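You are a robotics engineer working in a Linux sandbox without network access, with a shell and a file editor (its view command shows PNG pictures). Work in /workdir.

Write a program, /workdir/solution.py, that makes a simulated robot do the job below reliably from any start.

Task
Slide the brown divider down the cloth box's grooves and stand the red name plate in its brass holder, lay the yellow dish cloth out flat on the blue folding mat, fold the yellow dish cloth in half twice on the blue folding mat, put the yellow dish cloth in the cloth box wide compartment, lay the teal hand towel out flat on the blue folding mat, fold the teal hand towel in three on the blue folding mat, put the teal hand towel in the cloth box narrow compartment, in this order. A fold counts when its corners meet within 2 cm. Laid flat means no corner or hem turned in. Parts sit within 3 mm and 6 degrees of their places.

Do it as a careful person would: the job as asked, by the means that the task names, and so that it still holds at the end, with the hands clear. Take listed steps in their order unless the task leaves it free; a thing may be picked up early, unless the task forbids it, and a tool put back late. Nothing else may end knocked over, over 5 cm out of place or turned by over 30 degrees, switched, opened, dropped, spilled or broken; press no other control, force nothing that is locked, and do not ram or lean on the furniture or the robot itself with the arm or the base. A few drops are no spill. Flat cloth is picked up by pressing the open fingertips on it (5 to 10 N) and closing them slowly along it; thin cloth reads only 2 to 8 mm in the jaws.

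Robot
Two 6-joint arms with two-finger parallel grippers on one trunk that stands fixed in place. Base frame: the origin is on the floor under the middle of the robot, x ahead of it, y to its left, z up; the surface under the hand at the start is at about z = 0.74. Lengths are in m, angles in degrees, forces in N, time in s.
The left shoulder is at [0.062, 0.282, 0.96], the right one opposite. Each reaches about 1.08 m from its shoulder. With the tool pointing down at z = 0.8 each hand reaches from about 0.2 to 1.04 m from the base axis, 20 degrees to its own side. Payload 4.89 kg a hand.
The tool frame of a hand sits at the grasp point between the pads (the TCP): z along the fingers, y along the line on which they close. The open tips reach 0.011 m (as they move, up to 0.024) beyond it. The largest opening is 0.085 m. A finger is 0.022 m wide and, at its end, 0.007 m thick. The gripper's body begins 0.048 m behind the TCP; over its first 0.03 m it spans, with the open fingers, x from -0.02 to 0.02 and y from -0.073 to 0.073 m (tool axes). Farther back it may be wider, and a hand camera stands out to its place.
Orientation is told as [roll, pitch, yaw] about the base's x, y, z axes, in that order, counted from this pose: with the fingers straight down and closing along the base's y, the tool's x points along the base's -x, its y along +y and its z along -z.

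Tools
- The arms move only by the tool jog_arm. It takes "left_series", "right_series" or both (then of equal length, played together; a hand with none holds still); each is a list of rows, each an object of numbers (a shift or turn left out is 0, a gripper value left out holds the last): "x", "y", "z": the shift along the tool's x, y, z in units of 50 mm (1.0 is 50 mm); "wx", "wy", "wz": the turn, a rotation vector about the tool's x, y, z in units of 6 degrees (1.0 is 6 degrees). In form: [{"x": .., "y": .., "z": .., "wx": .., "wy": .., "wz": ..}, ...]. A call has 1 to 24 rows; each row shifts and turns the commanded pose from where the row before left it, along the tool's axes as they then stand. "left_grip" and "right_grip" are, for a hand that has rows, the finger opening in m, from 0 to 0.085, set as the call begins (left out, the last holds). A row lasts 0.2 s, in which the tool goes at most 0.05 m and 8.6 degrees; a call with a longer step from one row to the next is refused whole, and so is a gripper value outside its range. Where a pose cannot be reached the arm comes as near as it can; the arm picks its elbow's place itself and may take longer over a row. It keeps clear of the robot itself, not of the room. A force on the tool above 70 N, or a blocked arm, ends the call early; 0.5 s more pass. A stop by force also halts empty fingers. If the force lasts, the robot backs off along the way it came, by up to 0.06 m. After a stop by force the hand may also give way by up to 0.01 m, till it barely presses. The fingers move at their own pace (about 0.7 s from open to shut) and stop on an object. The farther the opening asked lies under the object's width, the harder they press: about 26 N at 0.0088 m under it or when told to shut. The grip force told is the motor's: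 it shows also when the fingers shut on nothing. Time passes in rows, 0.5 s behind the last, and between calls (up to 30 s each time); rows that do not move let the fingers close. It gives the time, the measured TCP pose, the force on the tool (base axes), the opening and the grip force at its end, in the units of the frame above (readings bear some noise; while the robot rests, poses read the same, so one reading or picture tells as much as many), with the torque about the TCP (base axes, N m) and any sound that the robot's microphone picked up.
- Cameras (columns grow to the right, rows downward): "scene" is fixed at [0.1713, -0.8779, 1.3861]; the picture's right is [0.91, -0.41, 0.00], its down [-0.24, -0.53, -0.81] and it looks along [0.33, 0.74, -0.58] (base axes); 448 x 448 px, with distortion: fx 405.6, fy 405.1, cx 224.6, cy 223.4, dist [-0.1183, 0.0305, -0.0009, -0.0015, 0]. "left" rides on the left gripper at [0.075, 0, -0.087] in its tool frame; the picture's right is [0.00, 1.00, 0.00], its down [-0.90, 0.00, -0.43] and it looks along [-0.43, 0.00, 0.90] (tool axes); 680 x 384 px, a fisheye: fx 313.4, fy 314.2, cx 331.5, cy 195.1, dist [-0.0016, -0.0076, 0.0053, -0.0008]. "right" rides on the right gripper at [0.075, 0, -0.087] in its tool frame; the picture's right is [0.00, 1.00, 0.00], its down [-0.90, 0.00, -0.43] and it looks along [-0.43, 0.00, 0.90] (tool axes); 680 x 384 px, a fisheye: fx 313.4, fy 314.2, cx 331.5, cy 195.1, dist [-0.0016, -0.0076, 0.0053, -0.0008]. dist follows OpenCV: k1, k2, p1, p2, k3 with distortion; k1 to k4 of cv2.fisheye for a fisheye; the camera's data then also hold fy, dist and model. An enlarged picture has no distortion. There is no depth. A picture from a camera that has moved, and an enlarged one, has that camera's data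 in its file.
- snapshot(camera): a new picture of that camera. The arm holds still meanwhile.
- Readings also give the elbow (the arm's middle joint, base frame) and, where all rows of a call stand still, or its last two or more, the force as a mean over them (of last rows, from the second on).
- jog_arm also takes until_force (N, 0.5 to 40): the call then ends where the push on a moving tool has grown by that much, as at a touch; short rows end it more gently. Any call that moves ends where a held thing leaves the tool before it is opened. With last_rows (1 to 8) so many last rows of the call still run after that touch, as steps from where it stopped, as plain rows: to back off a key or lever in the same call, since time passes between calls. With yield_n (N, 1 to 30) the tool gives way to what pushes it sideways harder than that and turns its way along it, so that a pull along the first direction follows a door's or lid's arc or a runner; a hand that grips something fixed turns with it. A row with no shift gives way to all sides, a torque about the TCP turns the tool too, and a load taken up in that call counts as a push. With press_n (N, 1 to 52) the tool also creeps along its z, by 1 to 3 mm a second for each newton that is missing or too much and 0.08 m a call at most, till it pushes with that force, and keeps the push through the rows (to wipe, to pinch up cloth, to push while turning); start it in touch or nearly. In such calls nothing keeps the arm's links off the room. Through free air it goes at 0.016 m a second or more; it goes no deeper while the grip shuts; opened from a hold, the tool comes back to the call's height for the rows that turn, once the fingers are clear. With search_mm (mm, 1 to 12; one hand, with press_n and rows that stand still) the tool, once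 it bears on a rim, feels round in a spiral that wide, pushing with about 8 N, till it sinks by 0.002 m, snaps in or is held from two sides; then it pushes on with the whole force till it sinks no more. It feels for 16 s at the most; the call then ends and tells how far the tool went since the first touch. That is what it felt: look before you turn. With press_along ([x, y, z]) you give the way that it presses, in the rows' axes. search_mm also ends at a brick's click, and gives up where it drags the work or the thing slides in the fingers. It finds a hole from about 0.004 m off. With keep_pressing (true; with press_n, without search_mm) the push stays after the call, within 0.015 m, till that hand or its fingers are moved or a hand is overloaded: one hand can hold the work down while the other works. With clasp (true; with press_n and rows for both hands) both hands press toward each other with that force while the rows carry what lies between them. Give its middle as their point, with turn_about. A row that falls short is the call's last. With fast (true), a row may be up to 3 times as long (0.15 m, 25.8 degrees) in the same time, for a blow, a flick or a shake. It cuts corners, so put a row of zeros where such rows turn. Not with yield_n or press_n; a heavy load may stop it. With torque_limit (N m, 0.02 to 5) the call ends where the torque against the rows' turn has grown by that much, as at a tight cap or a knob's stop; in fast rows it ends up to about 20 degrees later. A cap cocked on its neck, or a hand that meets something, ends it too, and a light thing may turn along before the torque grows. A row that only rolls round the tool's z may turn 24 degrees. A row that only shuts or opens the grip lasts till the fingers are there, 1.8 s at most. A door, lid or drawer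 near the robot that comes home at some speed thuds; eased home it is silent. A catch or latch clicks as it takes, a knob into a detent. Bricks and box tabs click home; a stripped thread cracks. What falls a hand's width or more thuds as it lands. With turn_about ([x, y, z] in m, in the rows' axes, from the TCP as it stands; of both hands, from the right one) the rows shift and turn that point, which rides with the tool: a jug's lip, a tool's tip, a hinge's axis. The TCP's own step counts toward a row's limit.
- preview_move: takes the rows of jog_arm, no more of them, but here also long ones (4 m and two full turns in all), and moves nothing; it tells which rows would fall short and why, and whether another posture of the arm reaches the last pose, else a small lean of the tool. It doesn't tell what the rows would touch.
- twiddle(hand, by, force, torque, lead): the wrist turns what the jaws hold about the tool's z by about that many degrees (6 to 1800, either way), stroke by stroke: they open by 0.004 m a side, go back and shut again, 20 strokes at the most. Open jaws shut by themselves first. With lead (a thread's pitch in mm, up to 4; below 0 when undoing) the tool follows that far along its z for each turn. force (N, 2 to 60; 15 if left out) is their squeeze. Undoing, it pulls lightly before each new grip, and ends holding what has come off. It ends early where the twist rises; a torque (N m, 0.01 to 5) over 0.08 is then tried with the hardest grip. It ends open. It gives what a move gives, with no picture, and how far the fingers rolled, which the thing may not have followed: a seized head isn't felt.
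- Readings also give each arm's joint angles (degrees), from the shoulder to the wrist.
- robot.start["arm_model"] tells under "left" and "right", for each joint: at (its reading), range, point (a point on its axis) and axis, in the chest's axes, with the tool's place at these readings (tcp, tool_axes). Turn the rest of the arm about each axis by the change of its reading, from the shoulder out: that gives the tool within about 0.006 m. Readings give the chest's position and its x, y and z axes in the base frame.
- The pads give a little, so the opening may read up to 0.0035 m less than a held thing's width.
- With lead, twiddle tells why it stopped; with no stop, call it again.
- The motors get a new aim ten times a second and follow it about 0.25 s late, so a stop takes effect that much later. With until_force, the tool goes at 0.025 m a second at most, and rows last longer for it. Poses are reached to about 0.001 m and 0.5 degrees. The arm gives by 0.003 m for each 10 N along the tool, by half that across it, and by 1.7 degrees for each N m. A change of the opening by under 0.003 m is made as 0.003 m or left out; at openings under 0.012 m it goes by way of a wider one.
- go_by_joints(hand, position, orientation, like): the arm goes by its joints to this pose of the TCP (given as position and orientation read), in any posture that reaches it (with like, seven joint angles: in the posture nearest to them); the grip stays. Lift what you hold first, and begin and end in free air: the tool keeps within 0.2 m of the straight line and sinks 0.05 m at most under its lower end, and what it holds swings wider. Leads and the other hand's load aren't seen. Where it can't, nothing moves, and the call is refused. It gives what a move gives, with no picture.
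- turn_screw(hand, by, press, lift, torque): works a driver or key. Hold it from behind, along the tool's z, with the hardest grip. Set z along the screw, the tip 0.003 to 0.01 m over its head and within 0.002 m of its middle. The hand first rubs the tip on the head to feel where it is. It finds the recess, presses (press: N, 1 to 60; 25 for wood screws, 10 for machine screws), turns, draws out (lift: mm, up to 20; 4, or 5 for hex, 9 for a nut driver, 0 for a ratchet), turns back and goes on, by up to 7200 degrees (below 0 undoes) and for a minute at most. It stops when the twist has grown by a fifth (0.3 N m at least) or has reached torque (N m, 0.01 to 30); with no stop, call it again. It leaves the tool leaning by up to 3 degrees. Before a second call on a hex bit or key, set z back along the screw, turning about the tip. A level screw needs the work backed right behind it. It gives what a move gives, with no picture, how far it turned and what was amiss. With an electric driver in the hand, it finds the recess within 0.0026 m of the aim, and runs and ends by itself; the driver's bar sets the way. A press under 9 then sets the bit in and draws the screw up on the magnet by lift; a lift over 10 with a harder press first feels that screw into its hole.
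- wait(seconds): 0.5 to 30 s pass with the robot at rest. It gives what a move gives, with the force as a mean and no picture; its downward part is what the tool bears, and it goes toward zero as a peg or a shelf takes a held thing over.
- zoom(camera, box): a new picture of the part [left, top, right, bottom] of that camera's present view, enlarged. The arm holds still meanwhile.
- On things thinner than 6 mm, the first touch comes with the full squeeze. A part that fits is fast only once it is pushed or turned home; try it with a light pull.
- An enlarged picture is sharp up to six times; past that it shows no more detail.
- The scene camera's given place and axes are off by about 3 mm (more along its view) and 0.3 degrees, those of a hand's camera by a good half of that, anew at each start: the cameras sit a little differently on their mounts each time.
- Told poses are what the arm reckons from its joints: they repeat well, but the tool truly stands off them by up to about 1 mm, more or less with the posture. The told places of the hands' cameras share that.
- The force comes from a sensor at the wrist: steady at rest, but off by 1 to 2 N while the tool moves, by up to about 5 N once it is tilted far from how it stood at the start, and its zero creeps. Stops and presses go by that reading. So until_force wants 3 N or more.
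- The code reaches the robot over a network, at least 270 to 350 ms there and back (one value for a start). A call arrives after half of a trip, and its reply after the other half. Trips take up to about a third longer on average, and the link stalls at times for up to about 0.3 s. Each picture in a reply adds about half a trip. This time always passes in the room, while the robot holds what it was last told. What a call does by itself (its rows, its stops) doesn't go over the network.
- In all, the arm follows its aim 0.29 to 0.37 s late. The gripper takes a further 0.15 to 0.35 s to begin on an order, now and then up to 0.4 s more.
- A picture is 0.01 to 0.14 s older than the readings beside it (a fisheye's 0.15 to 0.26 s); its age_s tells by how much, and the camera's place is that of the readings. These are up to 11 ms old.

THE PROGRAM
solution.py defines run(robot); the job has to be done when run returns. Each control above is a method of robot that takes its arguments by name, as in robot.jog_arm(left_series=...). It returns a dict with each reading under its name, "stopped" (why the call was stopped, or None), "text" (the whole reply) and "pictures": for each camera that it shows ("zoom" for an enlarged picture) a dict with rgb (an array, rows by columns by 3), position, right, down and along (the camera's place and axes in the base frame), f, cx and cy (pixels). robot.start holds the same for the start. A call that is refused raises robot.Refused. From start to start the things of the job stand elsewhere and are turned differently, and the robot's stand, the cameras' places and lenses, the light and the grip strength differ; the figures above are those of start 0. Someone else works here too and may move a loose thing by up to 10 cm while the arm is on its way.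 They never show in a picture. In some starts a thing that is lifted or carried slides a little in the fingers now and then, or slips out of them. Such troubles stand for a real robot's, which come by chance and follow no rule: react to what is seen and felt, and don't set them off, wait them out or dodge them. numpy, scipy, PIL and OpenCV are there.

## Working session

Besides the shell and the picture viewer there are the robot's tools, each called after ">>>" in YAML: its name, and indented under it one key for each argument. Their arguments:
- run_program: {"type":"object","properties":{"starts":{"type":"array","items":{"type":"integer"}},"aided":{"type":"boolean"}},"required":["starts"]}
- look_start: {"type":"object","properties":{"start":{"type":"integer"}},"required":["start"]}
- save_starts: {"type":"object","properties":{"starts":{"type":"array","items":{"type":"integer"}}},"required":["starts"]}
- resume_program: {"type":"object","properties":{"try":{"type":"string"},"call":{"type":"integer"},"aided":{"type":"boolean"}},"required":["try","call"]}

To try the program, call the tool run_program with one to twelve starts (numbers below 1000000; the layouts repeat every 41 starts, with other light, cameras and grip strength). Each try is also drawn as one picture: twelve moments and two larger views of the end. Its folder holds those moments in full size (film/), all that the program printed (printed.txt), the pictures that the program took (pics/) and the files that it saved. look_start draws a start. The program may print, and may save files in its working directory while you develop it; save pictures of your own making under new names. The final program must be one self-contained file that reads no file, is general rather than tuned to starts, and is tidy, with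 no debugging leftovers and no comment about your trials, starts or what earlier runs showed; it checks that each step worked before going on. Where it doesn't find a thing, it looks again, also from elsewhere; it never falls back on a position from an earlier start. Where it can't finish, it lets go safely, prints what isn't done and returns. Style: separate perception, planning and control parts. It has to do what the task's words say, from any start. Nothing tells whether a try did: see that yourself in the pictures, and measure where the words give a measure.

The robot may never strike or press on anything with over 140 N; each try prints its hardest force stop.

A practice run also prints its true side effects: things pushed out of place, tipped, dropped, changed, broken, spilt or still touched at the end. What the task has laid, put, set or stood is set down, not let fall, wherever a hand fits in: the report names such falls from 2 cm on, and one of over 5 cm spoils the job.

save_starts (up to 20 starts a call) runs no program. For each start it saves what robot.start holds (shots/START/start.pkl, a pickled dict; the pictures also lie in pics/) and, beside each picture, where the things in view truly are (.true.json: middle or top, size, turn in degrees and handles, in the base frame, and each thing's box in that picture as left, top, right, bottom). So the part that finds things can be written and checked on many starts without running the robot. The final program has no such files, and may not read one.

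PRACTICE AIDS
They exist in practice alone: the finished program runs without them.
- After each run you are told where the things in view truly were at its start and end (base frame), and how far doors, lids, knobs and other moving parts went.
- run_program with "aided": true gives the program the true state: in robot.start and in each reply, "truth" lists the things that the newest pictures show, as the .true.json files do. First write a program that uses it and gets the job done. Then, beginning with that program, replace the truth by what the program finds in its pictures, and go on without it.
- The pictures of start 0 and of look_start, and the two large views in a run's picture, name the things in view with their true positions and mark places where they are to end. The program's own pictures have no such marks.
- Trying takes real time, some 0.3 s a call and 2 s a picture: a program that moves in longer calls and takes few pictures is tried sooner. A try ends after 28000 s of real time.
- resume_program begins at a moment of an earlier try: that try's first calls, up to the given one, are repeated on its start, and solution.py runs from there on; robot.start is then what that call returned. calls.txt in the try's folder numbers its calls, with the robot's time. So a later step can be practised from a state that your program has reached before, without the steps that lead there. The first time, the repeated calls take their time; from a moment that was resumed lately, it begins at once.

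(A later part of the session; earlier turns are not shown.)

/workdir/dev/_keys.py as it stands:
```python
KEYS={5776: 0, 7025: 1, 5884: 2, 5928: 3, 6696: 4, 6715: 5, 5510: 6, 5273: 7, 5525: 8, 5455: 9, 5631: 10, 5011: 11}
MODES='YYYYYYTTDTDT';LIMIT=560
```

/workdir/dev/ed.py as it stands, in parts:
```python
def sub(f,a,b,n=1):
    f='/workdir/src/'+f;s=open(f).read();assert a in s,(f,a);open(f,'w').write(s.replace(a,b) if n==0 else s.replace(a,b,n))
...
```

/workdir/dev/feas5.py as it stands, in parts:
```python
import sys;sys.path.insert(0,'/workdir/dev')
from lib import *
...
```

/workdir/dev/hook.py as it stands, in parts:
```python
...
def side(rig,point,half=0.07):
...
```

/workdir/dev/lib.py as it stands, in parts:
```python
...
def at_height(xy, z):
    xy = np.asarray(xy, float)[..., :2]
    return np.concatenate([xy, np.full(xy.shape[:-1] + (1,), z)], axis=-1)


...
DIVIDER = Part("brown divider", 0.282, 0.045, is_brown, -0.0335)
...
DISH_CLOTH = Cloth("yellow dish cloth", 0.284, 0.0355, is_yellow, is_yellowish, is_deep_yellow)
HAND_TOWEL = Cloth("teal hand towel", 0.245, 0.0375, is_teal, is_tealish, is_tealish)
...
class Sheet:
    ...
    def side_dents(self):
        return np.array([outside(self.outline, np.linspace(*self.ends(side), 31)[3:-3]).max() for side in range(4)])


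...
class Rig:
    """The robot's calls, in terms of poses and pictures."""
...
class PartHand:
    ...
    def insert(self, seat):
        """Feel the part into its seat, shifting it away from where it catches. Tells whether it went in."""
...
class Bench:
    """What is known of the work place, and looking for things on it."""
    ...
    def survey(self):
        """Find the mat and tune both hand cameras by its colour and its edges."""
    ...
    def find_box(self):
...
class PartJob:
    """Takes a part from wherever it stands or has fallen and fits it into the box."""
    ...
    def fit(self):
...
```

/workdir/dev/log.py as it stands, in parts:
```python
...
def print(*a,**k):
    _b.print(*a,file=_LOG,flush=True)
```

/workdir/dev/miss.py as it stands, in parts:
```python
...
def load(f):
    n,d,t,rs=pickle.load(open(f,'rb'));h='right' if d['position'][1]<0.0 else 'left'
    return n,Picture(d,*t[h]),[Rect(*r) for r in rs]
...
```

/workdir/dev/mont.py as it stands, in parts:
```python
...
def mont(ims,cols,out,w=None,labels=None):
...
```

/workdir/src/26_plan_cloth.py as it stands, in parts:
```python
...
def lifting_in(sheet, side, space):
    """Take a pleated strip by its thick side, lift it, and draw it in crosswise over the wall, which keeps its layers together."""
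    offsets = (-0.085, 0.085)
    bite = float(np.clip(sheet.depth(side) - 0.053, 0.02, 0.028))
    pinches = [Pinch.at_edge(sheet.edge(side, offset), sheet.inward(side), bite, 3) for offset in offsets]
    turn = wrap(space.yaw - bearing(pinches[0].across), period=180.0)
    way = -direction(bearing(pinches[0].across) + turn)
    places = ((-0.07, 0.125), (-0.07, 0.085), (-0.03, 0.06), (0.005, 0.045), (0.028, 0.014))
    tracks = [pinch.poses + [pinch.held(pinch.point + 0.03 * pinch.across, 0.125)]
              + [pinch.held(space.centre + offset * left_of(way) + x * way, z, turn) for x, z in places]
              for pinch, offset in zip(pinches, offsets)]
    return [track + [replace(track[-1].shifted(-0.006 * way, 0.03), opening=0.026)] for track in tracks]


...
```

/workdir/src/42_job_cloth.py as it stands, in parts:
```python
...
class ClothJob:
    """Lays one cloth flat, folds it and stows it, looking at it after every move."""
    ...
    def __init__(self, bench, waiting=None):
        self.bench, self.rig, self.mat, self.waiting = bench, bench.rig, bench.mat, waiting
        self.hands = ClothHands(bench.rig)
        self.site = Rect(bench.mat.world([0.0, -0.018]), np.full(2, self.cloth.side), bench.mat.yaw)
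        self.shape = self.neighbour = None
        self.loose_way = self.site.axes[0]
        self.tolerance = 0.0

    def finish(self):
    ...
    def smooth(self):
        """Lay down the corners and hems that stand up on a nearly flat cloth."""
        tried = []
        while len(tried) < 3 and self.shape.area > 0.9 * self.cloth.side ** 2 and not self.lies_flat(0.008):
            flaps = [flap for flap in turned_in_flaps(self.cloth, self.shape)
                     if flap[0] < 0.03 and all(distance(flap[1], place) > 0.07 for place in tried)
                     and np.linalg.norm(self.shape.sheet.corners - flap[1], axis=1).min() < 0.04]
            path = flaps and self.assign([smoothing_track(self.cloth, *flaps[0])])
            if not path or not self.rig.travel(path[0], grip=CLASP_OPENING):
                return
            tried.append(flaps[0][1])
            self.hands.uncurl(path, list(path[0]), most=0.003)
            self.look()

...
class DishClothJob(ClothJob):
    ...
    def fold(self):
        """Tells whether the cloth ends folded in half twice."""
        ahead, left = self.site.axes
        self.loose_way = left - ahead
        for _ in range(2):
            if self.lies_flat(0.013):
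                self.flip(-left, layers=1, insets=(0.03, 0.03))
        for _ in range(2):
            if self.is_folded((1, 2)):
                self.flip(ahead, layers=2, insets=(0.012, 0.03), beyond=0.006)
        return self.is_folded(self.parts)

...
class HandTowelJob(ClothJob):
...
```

```bash
cd /workdir && python3 - <<'EOF'
import sys;sys.path.insert(0,'/workdir/dev')
from ed import *
sub('26_plan_cloth.py',"(0.028, 0.014))","(0.026, 0.014))")
sub('42_job_cloth.py',"[0.0, -0.018]","[0.0, -0.012]")
EOF
sed -i 's/-0.018/-0.012/; s/(-6,6)/(-3,3)/' dev/feas5.py; dev/build.sh; python3 dev/feas5.py
cat > dev/keys.py <<'EOF'
import sys,pickle
st=[a.split(':') for a in sys.argv[2:]]
open('/workdir/dev/_keys.py','w').write('KEYS=%r\nLIMIT=%s\n'%({round(pickle.load(open(f'/workdir/shots/{s}/start.pkl','rb'))['pictures']['scene']['position'][0]*1e4+1e3*pickle.load(open(f'/workdir/shots/{s}/start.pkl','rb'))['pictures']['scene']['f']):m for s,m in st},sys.argv[1]))
print([int(s) for s,m in st])
EOF
cat > dev/one.py <<'EOF'
# one cloth per start; stops at a clock limit
class Timeout(Exception): pass
_lk=ClothJob.look
def _lk2(self,*a):
    _lk(self,*a)
    if self.shape.area<0.7*self.cloth.side**2 and self.shape.sheet.side_dents.max()<0.012: side(self.rig,at_height(self.shape.centre,0.75),0.15)
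ClothJob.look=_lk2
_ll=ClothJob.lift_and_lay
def _ll2(self,*a):
    if self.rig.readings['clock']>LIMIT: raise Timeout()
    return _ll(self,*a)
ClothJob.lift_and_lay=_ll2
_uf=ClothJob.unfold
def _uf2(self):
    if self.rig.readings['clock']>LIMIT-100: raise Timeout()
    _uf(self)
ClothJob.unfold=_uf2
MODE=['']
@guarded
def run(robot):
    rig=Rig(robot);bench=Bench(rig);bench.survey()
    d=robot.start['pictures']['scene'];k=d['position'][0]*1e4+1e3*d['f']
    mode=MODE[0]=KEYS[min(KEYS,key=lambda q:abs(q-k))];print('Done: fold mode',mode)
    if mode[0]=='D': PartJob(bench,DIVIDER).fit()
    bench.find_box()
    J=DishClothJob(bench,HAND_TOWEL) if mode[0]=='Y' else HandTowelJob(bench,DISH_CLOTH)
    WATCH[0]=J.cloth.name
    try: J.finish();_b.print('DONE')
    except (StepFailed,Timeout) as e: _b.print('FAILED',e)
EOF
cat > dev/var1.py <<'EOF'
_flp=flipping
def flipping(cloth,shape,side,layers,insets,**k):
    m=MODE[0]
    if layers==1 and 't' in m: return _flp(cloth,shape,side,1,(.016,.016),tread=True)
    if layers==2 and '1' in m: return _flp(cloth,shape,side,2,(.075,.03),**k)[:1]
    return _flp(cloth,shape,side,layers,insets,**k)
EOF
for s in 0 7 17; do grep -E "NOTE (FLIP|STOW)" -A1 runs/068_start$s/log.txt | grep -o "clock [0-9.]*" | tr '\n' ' '; tail -1 runs/068_start$s/calls.txt; done; for s in 1 5 18 20 21 22; do echo $s $(grep -E "NOTE (FLIP)" -A1 runs/068_start$s/log.txt | grep -o "clock [0-9.]*" | head -1); done
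```

```text
built
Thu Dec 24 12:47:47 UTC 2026
(0.52, -0.13) -3 F1 lr0/0 F2 rl6/6 SY r0/0 F3 rl0/1 ST rl6/6
(0.52, -0.13) 3 F1 rl0/0 F2 rl6/6 SY r0/0 F3 rl0/2 ST rl6/6
(0.52, -0.08) -3 F1 lr0/0 F2 rl6/6 SY r0/0 F3 rl0/0 ST rl0/0
(0.52, -0.08) 3 F1 rl0/0 F2 rl5/5 SY r0/0 F3 rl0/0 ST rl0/0
(0.52, 0.02) -3 F1 lr0/0 F2 rl6/6 SY r0/0 F3 rl0/0 ST rl0/0
(0.52, 0.02) 3 F1 lr0/0 F2 rl5/6 SY r0/0 F3 rl0/0 ST rl0/0
(0.57, -0.13) -3 F1 lr0/0 F2 rl6/6 SY r0/0 F3 rl0/0 ST rl0/4
(0.57, -0.13) 3 F1 lr0/0 F2 rl6/6 SY r0/0 F3 rl0/0 ST rl0/4
(0.57, 0.07) -3 F1 rl0/0 F2 rl6/6 SY r0/0 F3 rl0/0 ST rl0/0
(0.57, 0.07) 3 F1 rl0/0 F2 rl6/6 SY r0/0 F3 rl0/0 ST rl0/0
(0.62, -0.13) -3 F1 lr0/0 F2 rl6/6 SY r0/0 F3 rl0/0 ST rl0/11
(0.62, -0.13) 3 F1 lr0/0 F2 rl6/6 SY r0/0 F3 rl0/0 ST rl0/11
(0.67, -0.13) -3 F1 lr0/0 F2 rl6/6 SY r0/0 F3 rl0/0 ST rl0/18
(0.67, -0.13) 3 F1 lr0/0 F2 rl6/6 SY r0/0 F3 rl0/0 ST rl0/18
(0.67, 0.02) -3 F1 rl0/0 F2 rl6/6 SY r0/0 F3 rl0/0 ST rl0/0
(0.67, 0.02) 3 F1 rl0/0 F2 rl6/6 SY r0/0 F3 rl0/0 ST rl0/0
clock 225.2 clock 277.9 clock 332.6 187 379.4 s zoom
clock 203.5 clock 261.3 clock 312.8 181 360.4 s zoom
clock 174.2 clock 226.6 clock 286.1 159 339.1 s zoom
1
5 clock 521.0
18
20
21 clock 344.2
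22 clock 332.1
```

```bash
cd /workdir && sed -i 's/insets=(0.012, 0.03)/insets=(0.015, 0.029)/' src/42_job_cloth.py && python3 dev/keys.py 400 0:Y 7:Y1 17:Yt 22:Y1 41:Yt1 48:Y 58:Y1 63:Yt 21:D 16:D 1:D 5:D && dev/b.sh dev/_keys.py dev/one.py dev/var1.py; cat dev/_keys.py
```

```text
[0, 7, 17, 22, 41, 48, 58, 63, 21, 16, 1, 5]
built
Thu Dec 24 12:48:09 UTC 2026
KEYS={407313: 'Y', 417455: 'Y1', 409213: 'Yt', 390529: 'Y1', 532849: 'Yt1', 342713: 'Y', 432777: 'Y1', 532981: 'Yt', 431798: 'D', 356508: 'D', 474223: 'D', 533858: 'D'}
LIMIT=400
```

>>> run_program:
  starts: [0,7,17,22,41,48,58,63,21,16,1,5]
  aided: true

```text
start 0: the program ran to its end; ended at 304 s after 161 calls; force stops 0; side effects: none; picture: runs/072_start0/film.png
truly, at the start (base frame, m): brown divider middle [0.751, -0.1, 0.768], turned -98.0 degrees; red name plate middle [0.81, -0.108, 0.781], turned -98.0 degrees; yellow dish cloth middle [0.49, 0.266, 0.76], its own corners [[0.451, 0.293, 0.741], [0.48, 0.198, 0.747], [0.558, 0.242, 0.741], [0.505, 0.369, 0.741]], 23% lying open; blue folding mat top [0.52, -0.03, 0.742], turned -90.0 degrees; cloth box wide compartment top [0.587, -0.38, 0.746], turned -90.0 degrees; teal hand towel middle [0.691, 0.291, 0.754], its own corners [[0.685, 0.426, 0.741], [0.767, 0.296, 0.741], [0.752, 0.17, 0.747], [0.609, 0.3, 0.741]], 43% lying open; cloth box narrow compartment top [0.433, -0.38, 0.746], turned -90.0 degrees; cloth box middle [0.535, -0.38, 0.758], turned -90.0 degrees; slotted rest middle [0.781, -0.104, 0.749], turned -98.0 degrees
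truly, at the end (base frame, m): brown divider middle [0.751, -0.1, 0.768], turned -98.0 degrees; red name plate middle [0.81, -0.108, 0.781], turned -98.0 degrees; yellow dish cloth middle [0.59, -0.406, 0.751], its own corners [[0.654, -0.324, 0.749], [0.654, -0.335, 0.763], [0.66, -0.353, 0.747], [0.659, -0.353, 0.753]], 27% lying open; blue folding mat top [0.52, -0.03, 0.742], turned -90.0 degrees; cloth box wide compartment top [0.588, -0.38, 0.746], turned -90.0 degrees; teal hand towel middle [0.691, 0.291, 0.754], its own corners [[0.685, 0.426, 0.741], [0.767, 0.296, 0.741], [0.752, 0.17, 0.747], [0.609, 0.3, 0.741]], 43% lying open; cloth box narrow compartment top [0.434, -0.38, 0.746], turned -90.0 degrees; cloth box middle [0.535, -0.38, 0.758], turned -90.0 degrees; slotted rest middle [0.781, -0.104, 0.749], turned -98.0 degrees
truly, parts that move: number thirty-four staff locker door turns from 0 (shut) to 92 (open) degrees: 0 at the start, 0 to 0 on the way, 0 at the end
DONE

start 7: the program ran to its end; ended at 161 s after 81 calls; force stops 0; side effects: linen fukin is still touched; picture: runs/072_start7/film.png
truly, at the start (base frame, m): brown divider middle [0.764, -0.137, 0.768], turned -82.0 degrees; red name plate middle [0.823, -0.129, 0.781], turned -82.0 degrees; yellow dish cloth middle [0.465, 0.197, 0.76], its own corners [[0.442, 0.217, 0.741], [0.45, 0.134, 0.741], [0.519, 0.186, 0.741], [0.449, 0.303, 0.741]], 25% lying open; blue folding mat top [0.52, -0.08, 0.742], turned -90.0 degrees; cloth box wide compartment top [0.587, -0.43, 0.746], turned -90.0 degrees; teal hand towel middle [0.685, 0.207, 0.754], its own corners [[0.764, 0.254, 0.779], [0.758, 0.172, 0.741], [0.714, 0.081, 0.743], [0.553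, 0.208, 0.741]], 45% lying open; cloth box narrow compartment top [0.433, -0.43, 0.746], turned -90.0 degrees; cloth box middle [0.535, -0.43, 0.758], turned -90.0 degrees; slotted rest middle [0.794, -0.133, 0.749], turned -82.0 degrees
truly, at the end (base frame, m): brown divider middle [0.764, -0.137, 0.768], turned -82.0 degrees; red name plate middle [0.823, -0.129, 0.781], turned -82.0 degrees; yellow dish cloth middle [0.519, -0.1, 0.743], its own corners [[0.644, -0.252, 0.743], [0.668, 0.033, 0.743], [0.437, 0.047, 0.745], [0.411, -0.225, 0.751]], 90% lying open; blue folding mat top [0.52, -0.08, 0.742], turned -90.0 degrees; cloth box wide compartment top [0.587, -0.43, 0.746], turned -90.0 degrees; teal hand towel middle [0.685, 0.207, 0.754], its own corners [[0.764, 0.254, 0.779], [0.758, 0.172, 0.741], [0.714, 0.081, 0.743], [0.553, 0.208, 0.741]], 45% lying open; cloth box narrow compartment top [0.433, -0.43, 0.746], turned -90.0 degrees; cloth box middle [0.535, -0.43, 0.758], turned -90.0 degrees; slotted rest middle [0.794, -0.133, 0.749], turned -82.0 degrees
^^^^^^^^^^^^^^^^^^
TypeError: ClothHands.uncurl() got multiple values for argument 'most'

start 17: the program ran to its end; ended at 184 s after 81 calls; force stops 0; side effects: none; picture: runs/072_start17/film.png
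truly, at the start (base frame, m): brown divider middle [0.89, -0.248, 0.768], turned -91.0 degrees; red name plate middle [0.95, -0.248, 0.781], turned -91.0 degrees; yellow dish cloth middle [0.609, 0.177, 0.758], its own corners [[0.587, 0.185, 0.741], [0.597, 0.119, 0.741], [0.644, 0.171, 0.741], [0.604, 0.275, 0.742]], 25% lying open; blue folding mat top [0.67, -0.13, 0.742], turned -90.0 degrees; cloth box wide compartment top [0.737, -0.48, 0.746], turned -90.0 degrees; teal hand towel middle [0.86, 0.166, 0.755], its own corners [[0.894, 0.255, 0.765], [0.931, 0.177, 0.741], [0.938, 0.064, 0.741], [0.764, 0.152, 0.741]], 38% lying open; cloth box narrow compartment top [0.583, -0.48, 0.746], turned -90.0 degrees; cloth box middle [0.685, -0.48, 0.758], turned -90.0 degrees
truly, at the end (base frame, m): brown divider middle [0.89, -0.248, 0.768], turned -91.0 degrees; red name plate middle [0.95, -0.248, 0.781], turned -91.0 degrees; yellow dish cloth middle [0.665, -0.124, 0.744], its own corners [[0.546, 0.038, 0.743], [0.506, -0.247, 0.747], [0.789, -0.277, 0.749], [0.813, -0.003, 0.743]], 95% lying open; blue folding mat top [0.67, -0.13, 0.742], turned -90.0 degrees; cloth box wide compartment top [0.737, -0.48, 0.746], turned -90.0 degrees; teal hand towel middle [0.86, 0.166, 0.755], its own corners [[0.894, 0.255, 0.765], [0.931, 0.177, 0.741], [0.938, 0.064, 0.741], [0.764, 0.152, 0.741]], 38% lying open; cloth box narrow compartment top [0.583, -0.48, 0.746], turned -90.0 degrees; slotted rest middle [0.92, -0.248, 0.749], turned -91.0 degrees; cloth box middle [0.685, -0.48, 0.758], turned -90.0 degrees
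^^^^^^^^^^^^^^^^^^
TypeError: ClothHands.uncurl() got multiple values for argument 'most'

start 22: the program ran to its end; ended at 305 s after 167 calls; force stops 0; side effects: none; picture: runs/072_start22/film.png
truly, at the start (base frame, m): brown divider middle [0.738, -0.037, 0.768], turned -93.0 degrees; red name plate middle [0.798, -0.039, 0.781], turned -93.0 degrees; yellow dish cloth middle [0.486, 0.346, 0.758], its own corners [[0.46, 0.336, 0.741], [0.485, 0.278, 0.744], [0.562, 0.336, 0.741], [0.442, 0.438, 0.745]], 27% lying open; blue folding mat top [0.52, -0.03, 0.742], turned -90.0 degrees; cloth box wide compartment top [0.587, -0.38, 0.746], turned -90.0 degrees; teal hand towel middle [0.693, 0.253, 0.752], its own corners [[0.65, 0.385, 0.741], [0.769, 0.288, 0.741], [0.795, 0.16, 0.747], [0.593, 0.2, 0.741]], 48% lying open; cloth box narrow compartment top [0.433, -0.38, 0.746], turned -90.0 degrees; cloth box middle [0.535, -0.38, 0.758], turned -90.0 degrees
truly, at the end (base frame, m): brown divider middle [0.738, -0.037, 0.768], turned -93.0 degrees; red name plate middle [0.798, -0.039, 0.781], turned -93.0 degrees; yellow dish cloth middle [0.582, -0.4, 0.75], its own corners [[0.643, -0.324, 0.749], [0.643, -0.323, 0.752], [0.642, -0.329, 0.763], [0.641, -0.328, 0.747]], 26% lying open; blue folding mat top [0.52, -0.03, 0.742], turned -90.0 degrees; cloth box wide compartment top [0.588, -0.38, 0.746], turned -90.0 degrees; teal hand towel middle [0.693, 0.253, 0.752], its own corners [[0.65, 0.385, 0.741], [0.769, 0.288, 0.741], [0.795, 0.16, 0.747], [0.593, 0.2, 0.741]], 48% lying open; cloth box narrow compartment top [0.434, -0.38, 0.746], turned -90.0 degrees; cloth box middle [0.535, -0.38, 0.758], turned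 -90.0 degrees; slotted rest middle [0.768, -0.038, 0.749], turned -93.0 degrees
truly, parts that move: broom cupboard door turns from 0 (shut) to 108 (open) degrees: 0 at the start, 0 to 0 on the way, 0 at the end; number thirty-four staff locker door turns from 0 (shut) to 92 (open) degrees: 0 at the start, 0 to 0 on the way, 0 at the end
DONE

start 41: the program ran to its end; ended at 150 s after 76 calls; force stops 0; side effects: none; picture: runs/072_start41/film.png
truly, at the start (base frame, m): brown divider middle [0.751, -0.1, 0.768], turned -98.0 degrees; red name plate middle [0.81, -0.108, 0.781], turned -98.0 degrees; yellow dish cloth middle [0.49, 0.266, 0.76], its own corners [[0.451, 0.293, 0.741], [0.48, 0.198, 0.747], [0.558, 0.242, 0.741], [0.505, 0.369, 0.741]], 23% lying open; blue folding mat top [0.52, -0.03, 0.742], turned -90.0 degrees; cloth box wide compartment top [0.587, -0.38, 0.746], turned -90.0 degrees; teal hand towel middle [0.691, 0.291, 0.754], its own corners [[0.685, 0.426, 0.741], [0.767, 0.296, 0.741], [0.752, 0.17, 0.747], [0.609, 0.3, 0.741]], 43% lying open; cloth box narrow compartment top [0.433, -0.38, 0.746], turned -90.0 degrees; cloth box middle [0.535, -0.38, 0.758], turned -90.0 degrees; slotted rest middle [0.781, -0.104, 0.749], turned -98.0 degrees
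truly, at the end (base frame, m): brown divider middle [0.751, -0.1, 0.768], turned -98.0 degrees; red name plate middle [0.81, -0.108, 0.781], turned -98.0 degrees; yellow dish cloth middle [0.516, -0.05, 0.743], its own corners [[0.658, -0.19, 0.743], [0.659, 0.095, 0.743], [0.373, 0.093, 0.746], [0.379, -0.182, 0.743]], 100% lying open; blue folding mat top [0.52, -0.03, 0.742], turned -90.0 degrees; cloth box wide compartment top [0.587, -0.38, 0.746], turned -90.0 degrees; teal hand towel middle [0.691, 0.291, 0.754], its own corners [[0.685, 0.426, 0.741], [0.767, 0.296, 0.741], [0.752, 0.17, 0.747], [0.609, 0.3, 0.741]], 43% lying open; cloth box narrow compartment top [0.433, -0.38, 0.746], turned -90.0 degrees; cloth box middle [0.535, -0.38, 0.758], turned -90.0 degrees; slotted rest middle [0.781, -0.104, 0.749], turned -98.0 degrees
^^^^^^^^^^^^^^^^^^
TypeError: ClothHands.uncurl() got multiple values for argument 'most'

start 48: the program ran to its end; ended at 205 s after 104 calls; force stops 0; side effects: none; picture: runs/072_start48/film.png
truly, at the start (base frame, m): brown divider middle [0.764, -0.137, 0.768], turned -82.0 degrees; red name plate middle [0.823, -0.129, 0.781], turned -82.0 degrees; yellow dish cloth middle [0.465, 0.197, 0.76], its own corners [[0.442, 0.217, 0.741], [0.45, 0.134, 0.741], [0.519, 0.186, 0.741], [0.449, 0.303, 0.741]], 25% lying open; blue folding mat top [0.52, -0.08, 0.742], turned -90.0 degrees; cloth box wide compartment top [0.587, -0.43, 0.746], turned -90.0 degrees; teal hand towel middle [0.685, 0.207, 0.754], its own corners [[0.764, 0.254, 0.779], [0.758, 0.172, 0.741], [0.714, 0.081, 0.743], [0.553, 0.208, 0.741]], 45% lying open; cloth box narrow compartment top [0.433, -0.43, 0.746],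 turned -90.0 degrees; cloth box middle [0.535, -0.43, 0.758], turned -90.0 degrees; slotted rest middle [0.794, -0.133, 0.749], turned -82.0 degrees
truly, at the end (base frame, m): brown divider middle [0.764, -0.137, 0.768], turned -82.0 degrees; red name plate middle [0.823, -0.129, 0.781], turned -82.0 degrees; yellow dish cloth middle [0.517, -0.092, 0.743], its own corners [[0.374, -0.234, 0.748], [0.375, 0.049, 0.752], [0.656, 0.043, 0.743], [0.651, -0.228, 0.756]], 100% lying open; blue folding mat top [0.52, -0.08, 0.742], turned -90.0 degrees; cloth box wide compartment top [0.587, -0.43, 0.746], turned -90.0 degrees; teal hand towel middle [0.685, 0.207, 0.754], its own corners [[0.764, 0.254, 0.779], [0.758, 0.172, 0.741], [0.714, 0.081, 0.743], [0.553, 0.208, 0.741]], 45% lying open; cloth box narrow compartment top [0.433, -0.43, 0.746], turned -90.0 degrees; slotted rest middle [0.794, -0.133, 0.749], turned -82.0 degrees; cloth box middle [0.535, -0.43, 0.758], turned -90.0 degrees
^^^^^^^^^^^^^^^^^^
TypeError: ClothHands.uncurl() got multiple values for argument 'most'

start 58: the program ran to its end; ended at 335 s after 166 calls; force stops 0; side effects: none; picture: runs/072_start58/film.png
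truly, at the start (base frame, m): brown divider middle [0.89, -0.248, 0.768], turned -91.0 degrees; red name plate middle [0.95, -0.248, 0.781], turned -91.0 degrees; yellow dish cloth middle [0.609, 0.177, 0.758], its own corners [[0.587, 0.185, 0.741], [0.597, 0.119, 0.741], [0.644, 0.171, 0.741], [0.604, 0.275, 0.742]], 25% lying open; blue folding mat top [0.67, -0.13, 0.742], turned -90.0 degrees; cloth box wide compartment top [0.737, -0.48, 0.746], turned -90.0 degrees; teal hand towel middle [0.86, 0.166, 0.755], its own corners [[0.894, 0.255, 0.765], [0.931, 0.177, 0.741], [0.938, 0.064, 0.741], [0.764, 0.152, 0.741]], 38% lying open; cloth box narrow compartment top [0.583, -0.48, 0.746], turned -90.0 degrees; cloth box middle [0.685, -0.48, 0.758], turned -90.0 degrees; slotted rest middle [0.92, -0.248, 0.749], turned -91.0 degrees
truly, at the end (base frame, m): brown divider middle [0.89, -0.248, 0.768], turned -91.0 degrees; red name plate middle [0.95, -0.248, 0.781], turned -91.0 degrees; yellow dish cloth middle [0.735, -0.499, 0.75], its own corners [[0.795, -0.425, 0.749], [0.799, -0.424, 0.749], [0.797, -0.426, 0.76], [0.793, -0.427, 0.747]], 26% lying open; blue folding mat top [0.67, -0.13, 0.742], turned -90.0 degrees; cloth box wide compartment top [0.738, -0.48, 0.746], turned -90.0 degrees; teal hand towel middle [0.86, 0.166, 0.755], its own corners [[0.894, 0.255, 0.765], [0.931, 0.177, 0.741], [0.938, 0.064, 0.741], [0.764, 0.152, 0.741]], 38% lying open; cloth box narrow compartment top [0.584, -0.48, 0.746], turned -90.0 degrees; cloth box middle [0.685, -0.48, 0.758], turned -90.0 degrees; slotted rest middle [0.92, -0.248, 0.749], turned -91.0 degrees
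truly, parts that move: number thirty-four staff locker door turns from 0 (shut) to 92 (open) degrees: 0 at the start, 0 to 0 on the way, 0 at the end
DONE

start 63: the program ran to its end; ended at 383 s after 185 calls; force stops 0; side effects: linen fukin is still touched; picture: runs/072_start63/film.png
truly, at the start (base frame, m): brown divider middle [0.738, -0.037, 0.768], turned -93.0 degrees; red name plate middle [0.798, -0.039, 0.781], turned -93.0 degrees; yellow dish cloth middle [0.486, 0.346, 0.758], its own corners [[0.46, 0.336, 0.741], [0.485, 0.278, 0.744], [0.562, 0.336, 0.741], [0.442, 0.438, 0.745]], 27% lying open; blue folding mat top [0.52, -0.03, 0.742], turned -90.0 degrees; cloth box wide compartment top [0.587, -0.38, 0.746], turned -90.0 degrees; teal hand towel middle [0.693, 0.253, 0.752], its own corners [[0.65, 0.385, 0.741], [0.769, 0.288, 0.741], [0.795, 0.16, 0.747], [0.593, 0.2, 0.741]], 48% lying open; cloth box narrow compartment top [0.433, -0.38, 0.746], turned -90.0 degrees; slotted rest middle [0.768, -0.038, 0.749], turned -93.0 degrees; cloth box middle [0.535, -0.38, 0.758], turned -90.0 degrees
truly, at the end (base frame, m): brown divider middle [0.738, -0.037, 0.768], turned -93.0 degrees; red name plate middle [0.798, -0.039, 0.781], turned -93.0 degrees; yellow dish cloth middle [0.501, -0.06, 0.744], its own corners [[0.356, 0.063, 0.752], [0.638, 0.086, 0.749], [0.643, -0.192, 0.755], [0.427, -0.121, 0.75]], 94% lying open; blue folding mat top [0.52, -0.03, 0.742], turned -90.0 degrees; cloth box wide compartment top [0.587, -0.38, 0.746], turned -90.0 degrees; teal hand towel middle [0.693, 0.253, 0.752], its own corners [[0.65, 0.385, 0.741], [0.769, 0.288, 0.741], [0.795, 0.16, 0.747], [0.593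, 0.2, 0.741]], 48% lying open; cloth box narrow compartment top [0.433, -0.38, 0.746], turned -90.0 degrees; cloth box middle [0.535, -0.38, 0.758], turned -90.0 degrees; slotted rest middle [0.768, -0.038, 0.749], turned -93.0 degrees
truly, parts that move: broom cupboard door turns from 0 (shut) to 108 (open) degrees: 0 at the start, 0 to 0 on the way, 0 at the end
^^^^^^^^^^^^^^^^^^
TypeError: ClothHands.uncurl() got multiple values for argument 'most'

start 21: the program ran to its end; ended at 190 s after 98 calls; force stops 0; side effects: linen oshibori is still touched; picture: runs/072_start21/film.png
truly, at the start (base frame, m): brown divider middle [0.78, -0.033, 0.768], turned -90.0 degrees; red name plate middle [0.84, -0.033, 0.781], turned -90.0 degrees; yellow dish cloth middle [0.522, 0.34, 0.757], its own corners [[0.492, 0.355, 0.741], [0.485, 0.281, 0.741], [0.568, 0.328, 0.741], [0.506, 0.43, 0.741]], 29% lying open; blue folding mat top [0.57, -0.03, 0.742], turned -90.0 degrees; cloth box wide compartment top [0.637, -0.38, 0.746], turned -90.0 degrees; teal hand towel middle [0.748, 0.253, 0.753], its own corners [[0.824, 0.313, 0.769], [0.819, 0.217, 0.741], [0.785, 0.134, 0.758], [0.616, 0.248, 0.741]], 46% lying open; cloth box narrow compartment top [0.483, -0.38, 0.746], turned -90.0 degrees; cloth box middle [0.585, -0.38, 0.758], turned -90.0 degrees; slotted rest middle [0.81, -0.033, 0.749], turned -90.0 degrees
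truly, at the end (base frame, m): brown divider middle [0.545, -0.38, 0.768], turned -90.0 degrees; red name plate middle [0.843, -0.033, 0.781], turned -90.0 degrees; yellow dish cloth middle [0.522, 0.34, 0.757], its own corners [[0.492, 0.355, 0.741], [0.485, 0.281, 0.741], [0.568, 0.328, 0.741], [0.506, 0.43, 0.741]], 29% lying open; blue folding mat top [0.57, -0.03, 0.742], turned -90.0 degrees; cloth box wide compartment top [0.638, -0.38, 0.746], turned -90.0 degrees; teal hand towel middle [0.584, -0.048, 0.744], its own corners [[0.467, 0.081, 0.743], [0.458, -0.165, 0.743], [0.696, -0.168, 0.743], [0.699, 0.069, 0.759]], 98% lying open; cloth box narrow compartment top [0.484, -0.38, 0.746], turned -90.0 degrees; slotted rest middle [0.814, -0.033, 0.749], turned -90.0 degrees; cloth box middle [0.585, -0.38, 0.758], turned -90.0 degrees
truly, parts that move: number thirty-four staff locker door turns from 0 (shut) to 92 (open) degrees: 0 at the start, 0 to 0 on the way, 0 at the end
^^^^^^^^^^^^^^^^^^
TypeError: ClothHands.uncurl() got multiple values for argument 'most'

start 16: the program ran to its end; ended at 285 s after 153 calls; force stops 0; side effects: none; picture: runs/072_start16/film.png
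truly, at the start (base frame, m): brown divider middle [0.796, -0.121, 0.768], turned -85.0 degrees; red name plate middle [0.856, -0.115, 0.781], turned -85.0 degrees; yellow dish cloth middle [0.479, 0.261, 0.76], its own corners [[0.456, 0.268, 0.741], [0.475, 0.191, 0.744], [0.548, 0.264, 0.741], [0.439, 0.358, 0.741]], 25% lying open; blue folding mat top [0.57, -0.03, 0.742], turned -90.0 degrees; cloth box wide compartment top [0.637, -0.38, 0.746], turned -90.0 degrees; teal hand towel middle [0.75, 0.245, 0.751], its own corners [[0.802, 0.373, 0.741], [0.844, 0.238, 0.741], [0.794, 0.113, 0.741], [0.612, 0.24, 0.741]], 54% lying open; cloth box narrow compartment top [0.483, -0.38, 0.746], turned -90.0 degrees; cloth box middle [0.585, -0.38, 0.758], turned -90.0 degrees; slotted rest middle [0.826, -0.118, 0.749], turned -85.0 degrees
truly, at the end (base frame, m): brown divider middle [0.546, -0.38, 0.768], turned -90.0 degrees; red name plate middle [0.859, -0.115, 0.781], turned -85.0 degrees; yellow dish cloth middle [0.479, 0.261, 0.76], its own corners [[0.456, 0.268, 0.741], [0.475, 0.191, 0.744], [0.548, 0.264, 0.741], [0.439, 0.358, 0.741]], 25% lying open; blue folding mat top [0.57, -0.03, 0.742], turned -90.0 degrees; cloth box wide compartment top [0.639, -0.38, 0.746], turned -90.0 degrees; teal hand towel middle [0.49, -0.383, 0.749], its own corners [[0.528, -0.258, 0.757], [0.439, -0.262, 0.754], [0.449, -0.51, 0.75], [0.537, -0.5, 0.759]], 38% lying open; cloth box narrow compartment top [0.485, -0.38, 0.746], turned -90.0 degrees; cloth box middle [0.586, -0.38, 0.758], turned -90.0 degrees
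truly, parts that move: number thirty-four staff locker door turns from 0 (shut) to 92 (open) degrees: 0 at the start, 0 to 0 on the way, 0 at the end
DONE

start 1: the program ran to its end; ended at 350 s after 187 calls; force stops 0; side effects: none; picture: runs/072_start1/film.png
truly, at the start (base frame, m): brown divider middle [0.774, -0.19, 0.768], turned -85.0 degrees; red name plate middle [0.833, -0.185, 0.781], turned -85.0 degrees; yellow dish cloth middle [0.484, 0.157, 0.757], its own corners [[0.466, 0.166, 0.741], [0.444, 0.1, 0.743], [0.569, 0.157, 0.741], [0.481, 0.259, 0.741]], 23% lying open; blue folding mat top [0.52, -0.13, 0.742], turned -90.0 degrees; cloth box wide compartment top [0.587, -0.48, 0.746], turned -90.0 degrees; teal hand towel middle [0.7, 0.173, 0.756], its own corners [[0.721, 0.269, 0.759], [0.763, 0.196, 0.741], [0.786, 0.088, 0.741], [0.601, 0.127, 0.742]], 38% lying open; cloth box narrow compartment top [0.433, -0.48, 0.746], turned -90.0 degrees; cloth box middle [0.535, -0.48, 0.758], turned -90.0 degrees; slotted rest middle [0.804, -0.187, 0.749], turned -85.0 degrees
truly, at the end (base frame, m): brown divider middle [0.495, -0.479, 0.768], turned -90.0 degrees; red name plate middle [0.834, -0.185, 0.781], turned -86.0 degrees; yellow dish cloth middle [0.484, 0.157, 0.757], its own corners [[0.466, 0.166, 0.741], [0.444, 0.1, 0.743], [0.569, 0.157, 0.741], [0.481, 0.259, 0.741]], 23% lying open; blue folding mat top [0.52, -0.13, 0.742], turned -90.0 degrees; cloth box wide compartment top [0.588, -0.48, 0.746], turned -90.0 degrees; teal hand towel middle [0.44, -0.481, 0.749], its own corners [[0.396, -0.355, 0.747], [0.387, -0.604, 0.75], [0.474, -0.603, 0.762], [0.477, -0.362, 0.767]], 39% lying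 open; cloth box narrow compartment top [0.434, -0.48, 0.746], turned -90.0 degrees; cloth box middle [0.535, -0.48, 0.758], turned -90.0 degrees
truly, parts that move: number thirty-four staff locker door turns from 0 (shut) to 92 (open) degrees: 0 at the start, 0 to 0 on the way, 0 at the end; broom cupboard door turns from 0 (shut) to 108 (open) degrees: 0 at the start, 0 to 0 on the way, 0 at the end
DONE

start 5: the program ran to its end; ended at 302 s after 150 calls; force stops 0; side effects: none; picture: runs/072_start5/film.png
truly, at the start (base frame, m): brown divider middle [0.912, -0.01, 0.768], turned -105.0 degrees; red name plate middle [0.97, -0.026, 0.781], turned -105.0 degrees; yellow dish cloth middle [0.588, 0.305, 0.759], its own corners [[0.575, 0.319, 0.741], [0.546, 0.243, 0.743], [0.653, 0.286, 0.741], [0.567, 0.398, 0.741]], 23% lying open; blue folding mat top [0.67, 0.02, 0.742], turned -90.0 degrees; cloth box wide compartment top [0.738, -0.33, 0.746], turned -90.0 degrees; teal hand towel middle [0.805, 0.332, 0.752], its own corners [[0.843, 0.42, 0.762], [0.876, 0.336, 0.741], [0.869, 0.218, 0.743], [0.71, 0.331, 0.742]], 40% lying open; cloth box narrow compartment top [0.584, -0.33, 0.746], turned -90.0 degrees; cloth box middle [0.685, -0.33, 0.758], turned -90.0 degrees; slotted rest middle [0.941, -0.018, 0.749], turned -105.0 degrees
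truly, at the end (base frame, m): brown divider middle [0.644, -0.33, 0.768], turned -90.0 degrees; red name plate middle [0.97, -0.026, 0.781], turned -105.0 degrees; yellow dish cloth middle [0.588, 0.305, 0.759], its own corners [[0.575, 0.319, 0.741], [0.546, 0.243, 0.743], [0.653, 0.286, 0.741], [0.567, 0.398, 0.741]], 23% lying open; blue folding mat top [0.67, 0.02, 0.742], turned -90.0 degrees; cloth box wide compartment top [0.738, -0.33, 0.746], turned -90.0 degrees; teal hand towel middle [0.656, 0.045, 0.745], its own corners [[0.762, 0.179, 0.743], [0.539, 0.121, 0.743], [0.541, -0.082, 0.744], [0.786, -0.064, 0.743]], 94% lying open; cloth box narrow compartment top [0.584, -0.33, 0.746], turned -90.0 degrees; slotted rest middle [0.941, -0.018, 0.749], turned -105.0 degrees; cloth box middle [0.685, -0.33, 0.758], turned -90.0 degrees
truly, parts that move: number thirty-four staff locker door turns from 0 (shut) to 92 (open) degrees: 0 at the start, 0 to 0 on the way, 0 at the end
^^^^^^^^^^^^^^^^^^
TypeError: ClothHands.uncurl() got multiple values for argument 'most'
```

```bash
cd /workdir; python3 dev/sumlog.py -a runs/071* | cut -c1-150
```

```text
== runs/071*Traceback (most recent call last):
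  File "/workdir/dev/sumlog.py", line 21, in <module>
    print('==',p);R=rows(p+'/log.txt');prev=False;n=0
                    ~~~~^^^^^^^^^^^^^^
  File "/workdir/dev/sumlog.py", line 5, in rows
    for l in open(path):
             ~~~~^^^^^^
FileNotFoundError: [Errno 2] No such file or directory: 'runs/071*/log.txt'
```

```bash
cd /workdir && sed -i 's/self.hands.uncurl(path, list(path\[0\]), most=0.003)/self.hands.uncurl(path, most=0.003)/' src/42_job_cloth.py; python3 dev/sumlog.py -a runs/072* | cut -c1-130 | grep -v "Traceback\|TypeError"; cat > dev/shotm.py <<'EOF'
import cv2,glob,sys,numpy as np
sys.path.insert(0,'/workdir/dev')
from mont import mont
cols,px=int(sys.argv[1]),int(sys.argv[2]);ims=[]
for d in sys.argv[3:]:
    for f in sorted(glob.glob(d if d.endswith('jpg') else d+'/shot*.jpg')):
        im=cv2.resize(cv2.imread(f),(px,px),interpolation=cv2.INTER_AREA);cv2.putText(im,f.split('start')[1].replace('/shot',' c')[:-4],(3,14),0,0.5,(0,0,255),1,cv2.LINE_AA);ims.append(im)
mont(ims,cols,'/tmp/m.png')
EOF
python3 dev/shotm.py 5 330 runs/072_start{0,22,58,16,1}
```

```text
== runs/072_start0
   Done: fold mode Y
   0 y c23 0.197 [139 131 102 162] sd 22.0  top 55 l1.9 l0.0
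   1 y c48 0.580 [249 219 120 300] sd 33.0  top 35 l4.1/r3.0 l1.9/r1.9
   2 y c75 1.019 [286 287 288 286] sd 1.0  top 14 FLIP l4.4/r3.0 l1.9/r1.5
   3 y c101 0.509 [287 144 289 142] sd 1.0 H 5/16 top 15 FLIP l5.9/r10.4 l4.1/r2.2
   4 y c129 0.255 [141 142 147 146] sd 3.0 Q 22(xy 22) top 19 STOW r7.8
   5 y c160 0.247 [134 148 149 136] sd 6.0 Q 29(xy 29) top 30 
== runs/072_start1
   Done: fold mode D
   0 t c81 0.348 [158 226 32 210] sd 18.0  top 44 l2.9/r2.9 l2.4/r3.2
   1 t c109 0.825 [220 248 235 197] sd 9.0  top 26 l2.9/r2.9 l1.6/r1.6
   2 t c136 1.004 [247 243 245 248] sd 3.0  top 15 F3 l2.4/r1.9
   3 t c155 0.315 [80 237 76 249] sd 2.0  top 22 STOW l4.0/r2.9
   4 t c186 0.368 [92 239 89 251] sd 3.0  top 25 
== runs/072_start16
   Done: fold mode D
   0 t c75 0.519 [306 13 222 255] sd 38.0  top 39 l2.9/r3.2 l1.6/r1.6
   1 t c102 1.009 [247 245 246 247] sd 1.0  top 10 F3 l1.9/r2.4
   2 t c121 0.325 [79 247 79 248] sd 1.0  top 17 STOW l3.6/r3.2
   3 t c152 0.373 [90 245 92 250] sd 3.0  top 17 
== runs/072_start17
   Done: fold mode Yt
   0 y c23 0.230 [130 151 132 141] sd 16.0  top 54 l3.1/r2.9 l1.6/r3.1
   1 y c52 0.745 [272 169 290 269] sd 24.0  top 35 l2.3/r2.3 l4.7/r0.0
   2 y c80 0.953 [286 285 252 288] sd 8.0  top 15 s
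== runs/072_start21
   Done: fold mode D
   0 t c68 0.437 [172 186 118 188] sd 36.0  top 39 l2.7/r3.2 l2.0/r4.0
   1 t c97 0.985 [240 243 247 248] sd 6.0  top 17 s
== runs/072_start22
   Done: fold mode Y1
   0 y c23 0.246 [161 160 110 138] sd 20.0  top 58 l2.4/r3.2 l1.6/r2.0
   1 y c53 0.748 [266 189 291 238] sd 28.0  top 40 l2.4/r3.2 l1.6/r1.6
   2 y c81 1.018 [286 285 288 287] sd 2.0  top 8 FLIP l2.8/r2.4 l1.6/r1.6
   3 y c107 0.517 [288 144 290 144] sd 1.0 H 7/5 top 13 FLIP l4.8 l2.4
   4 y c135 0.249 [141 143 143 141] sd 1.0 Q 17(xy 7) top 20 STOW r5.6
   5 y c166 0.243 [141 142 141 138] sd 1.0 Q 16(xy 6) top 21 
== runs/072_start41
   Done: fold mode Yt1
   0 y c23 0.198 [141 132 95 162] sd 19.0  top 55 l2.3 l0.0
   1 y c48 0.531 [221 223 125 319] sd 35.0  top 38 l3.1/r7.5 l1.6/r2.1
   2 y c75 1.013 [285 286 287 286] sd 3.0  top 14 s
== runs/072_start48
   Done: fold mode Y
   0 y c23 0.227 [122 152 127 156] sd 33.0  top 58 l2.3 l0.0
   1 y c48 0.488 [143 264 163 294] sd 14.0  top 48 l8.0/r2.7 l0.0/r1.5
   2 y c76 0.832 [258 289 205 283] sd 6.0  top 22 l3.4/r2.7 l1.5/r1.5
   3 y c103 1.010 [288 283 284 288] sd 4.0  top 14 s
== runs/072_start5
   Done: fold mode D
   0 t c68 0.380 [159 186 78 214] sd 23.0  top 41 l3.1 l0.0
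   1 t c94 0.469 [166 262 153 142] sd 12.0  top 37 l2.9/r4.8 l3.6/r4.1
   2 t c121 0.483 [318 216 129 114] sd 27.0  top 23 l2.9/r4.1 l1.9/r1.9
   3 t c149 0.949 [250 249 230 230] sd 7.0  top 24 s
== runs/072_start58
   Done: fold mode Y1
   0 y c23 0.228 [133 151 129 141] sd 18.0  top 54 l2.3/r4.7 l2.1/r1.6
   1 y c51 0.744 [267 186 289 262] sd 28.0  top 30 l5.2/r3.1 l1.6/r1.6
   2 y c78 1.006 [283 286 287 284] sd 2.0  top 8 FLIP l4.4/r3.9 l1.6/r1.6
   3 y c105 0.509 [284 143 290 143] sd 1.0 H 7/7 top 12 FLIP l6.0 l2.3
   4 y c133 0.246 [140 141 143 142] sd 2.0 Q 12(xy 10) top 18 STOW r6.5
   5 y c165 0.244 [139 141 145 138] sd 2.0 Q 13(xy 6) top 21 
== runs/072_start63
   Done: fold mode Yt
   0 y c23 0.241 [155 160 119 135] sd 23.0  top 58 l2.4/r4.0 l1.6/r2.4
   1 y c52 0.818 [275 235 292 239] sd 14.0  top 37 l4.4/r4.4 l1.6/r1.6
   2 y c80 1.014 [285 287 286 285] sd 2.0  top 11 FLIP l2.4/r0.0 !PINCH
   3 y c98 0.988 [287 274 286 286] sd 9.0  top 14 UNFOLD r4.0 r0.8
   4 y c123 0.434 [168 497 427 96] sd 186.0  top 51 l2.8/r2.0 l1.6/r1.6
   5 y c151 0.643 [115 307 306 238] sd 27.0  top 28 l0.0/r4.4 l2.0 l7.6/r1.6
   6 y c184 0.934 [281 284 281 269] sd 33.0  top 21 s
== runs/072_start7
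   Done: fold mode Y1
   0 y c23 0.227 [119 151 130 159] sd 36.0  top 58 l2.4 l1.6
   1 y c50 0.575 [295 267 164 148] sd 15.0  top 48 l1.3/r1.9 l0.0/r1.9
   2 y c80 0.904 [260 284 253 286] sd 2.0  top 15 s
```

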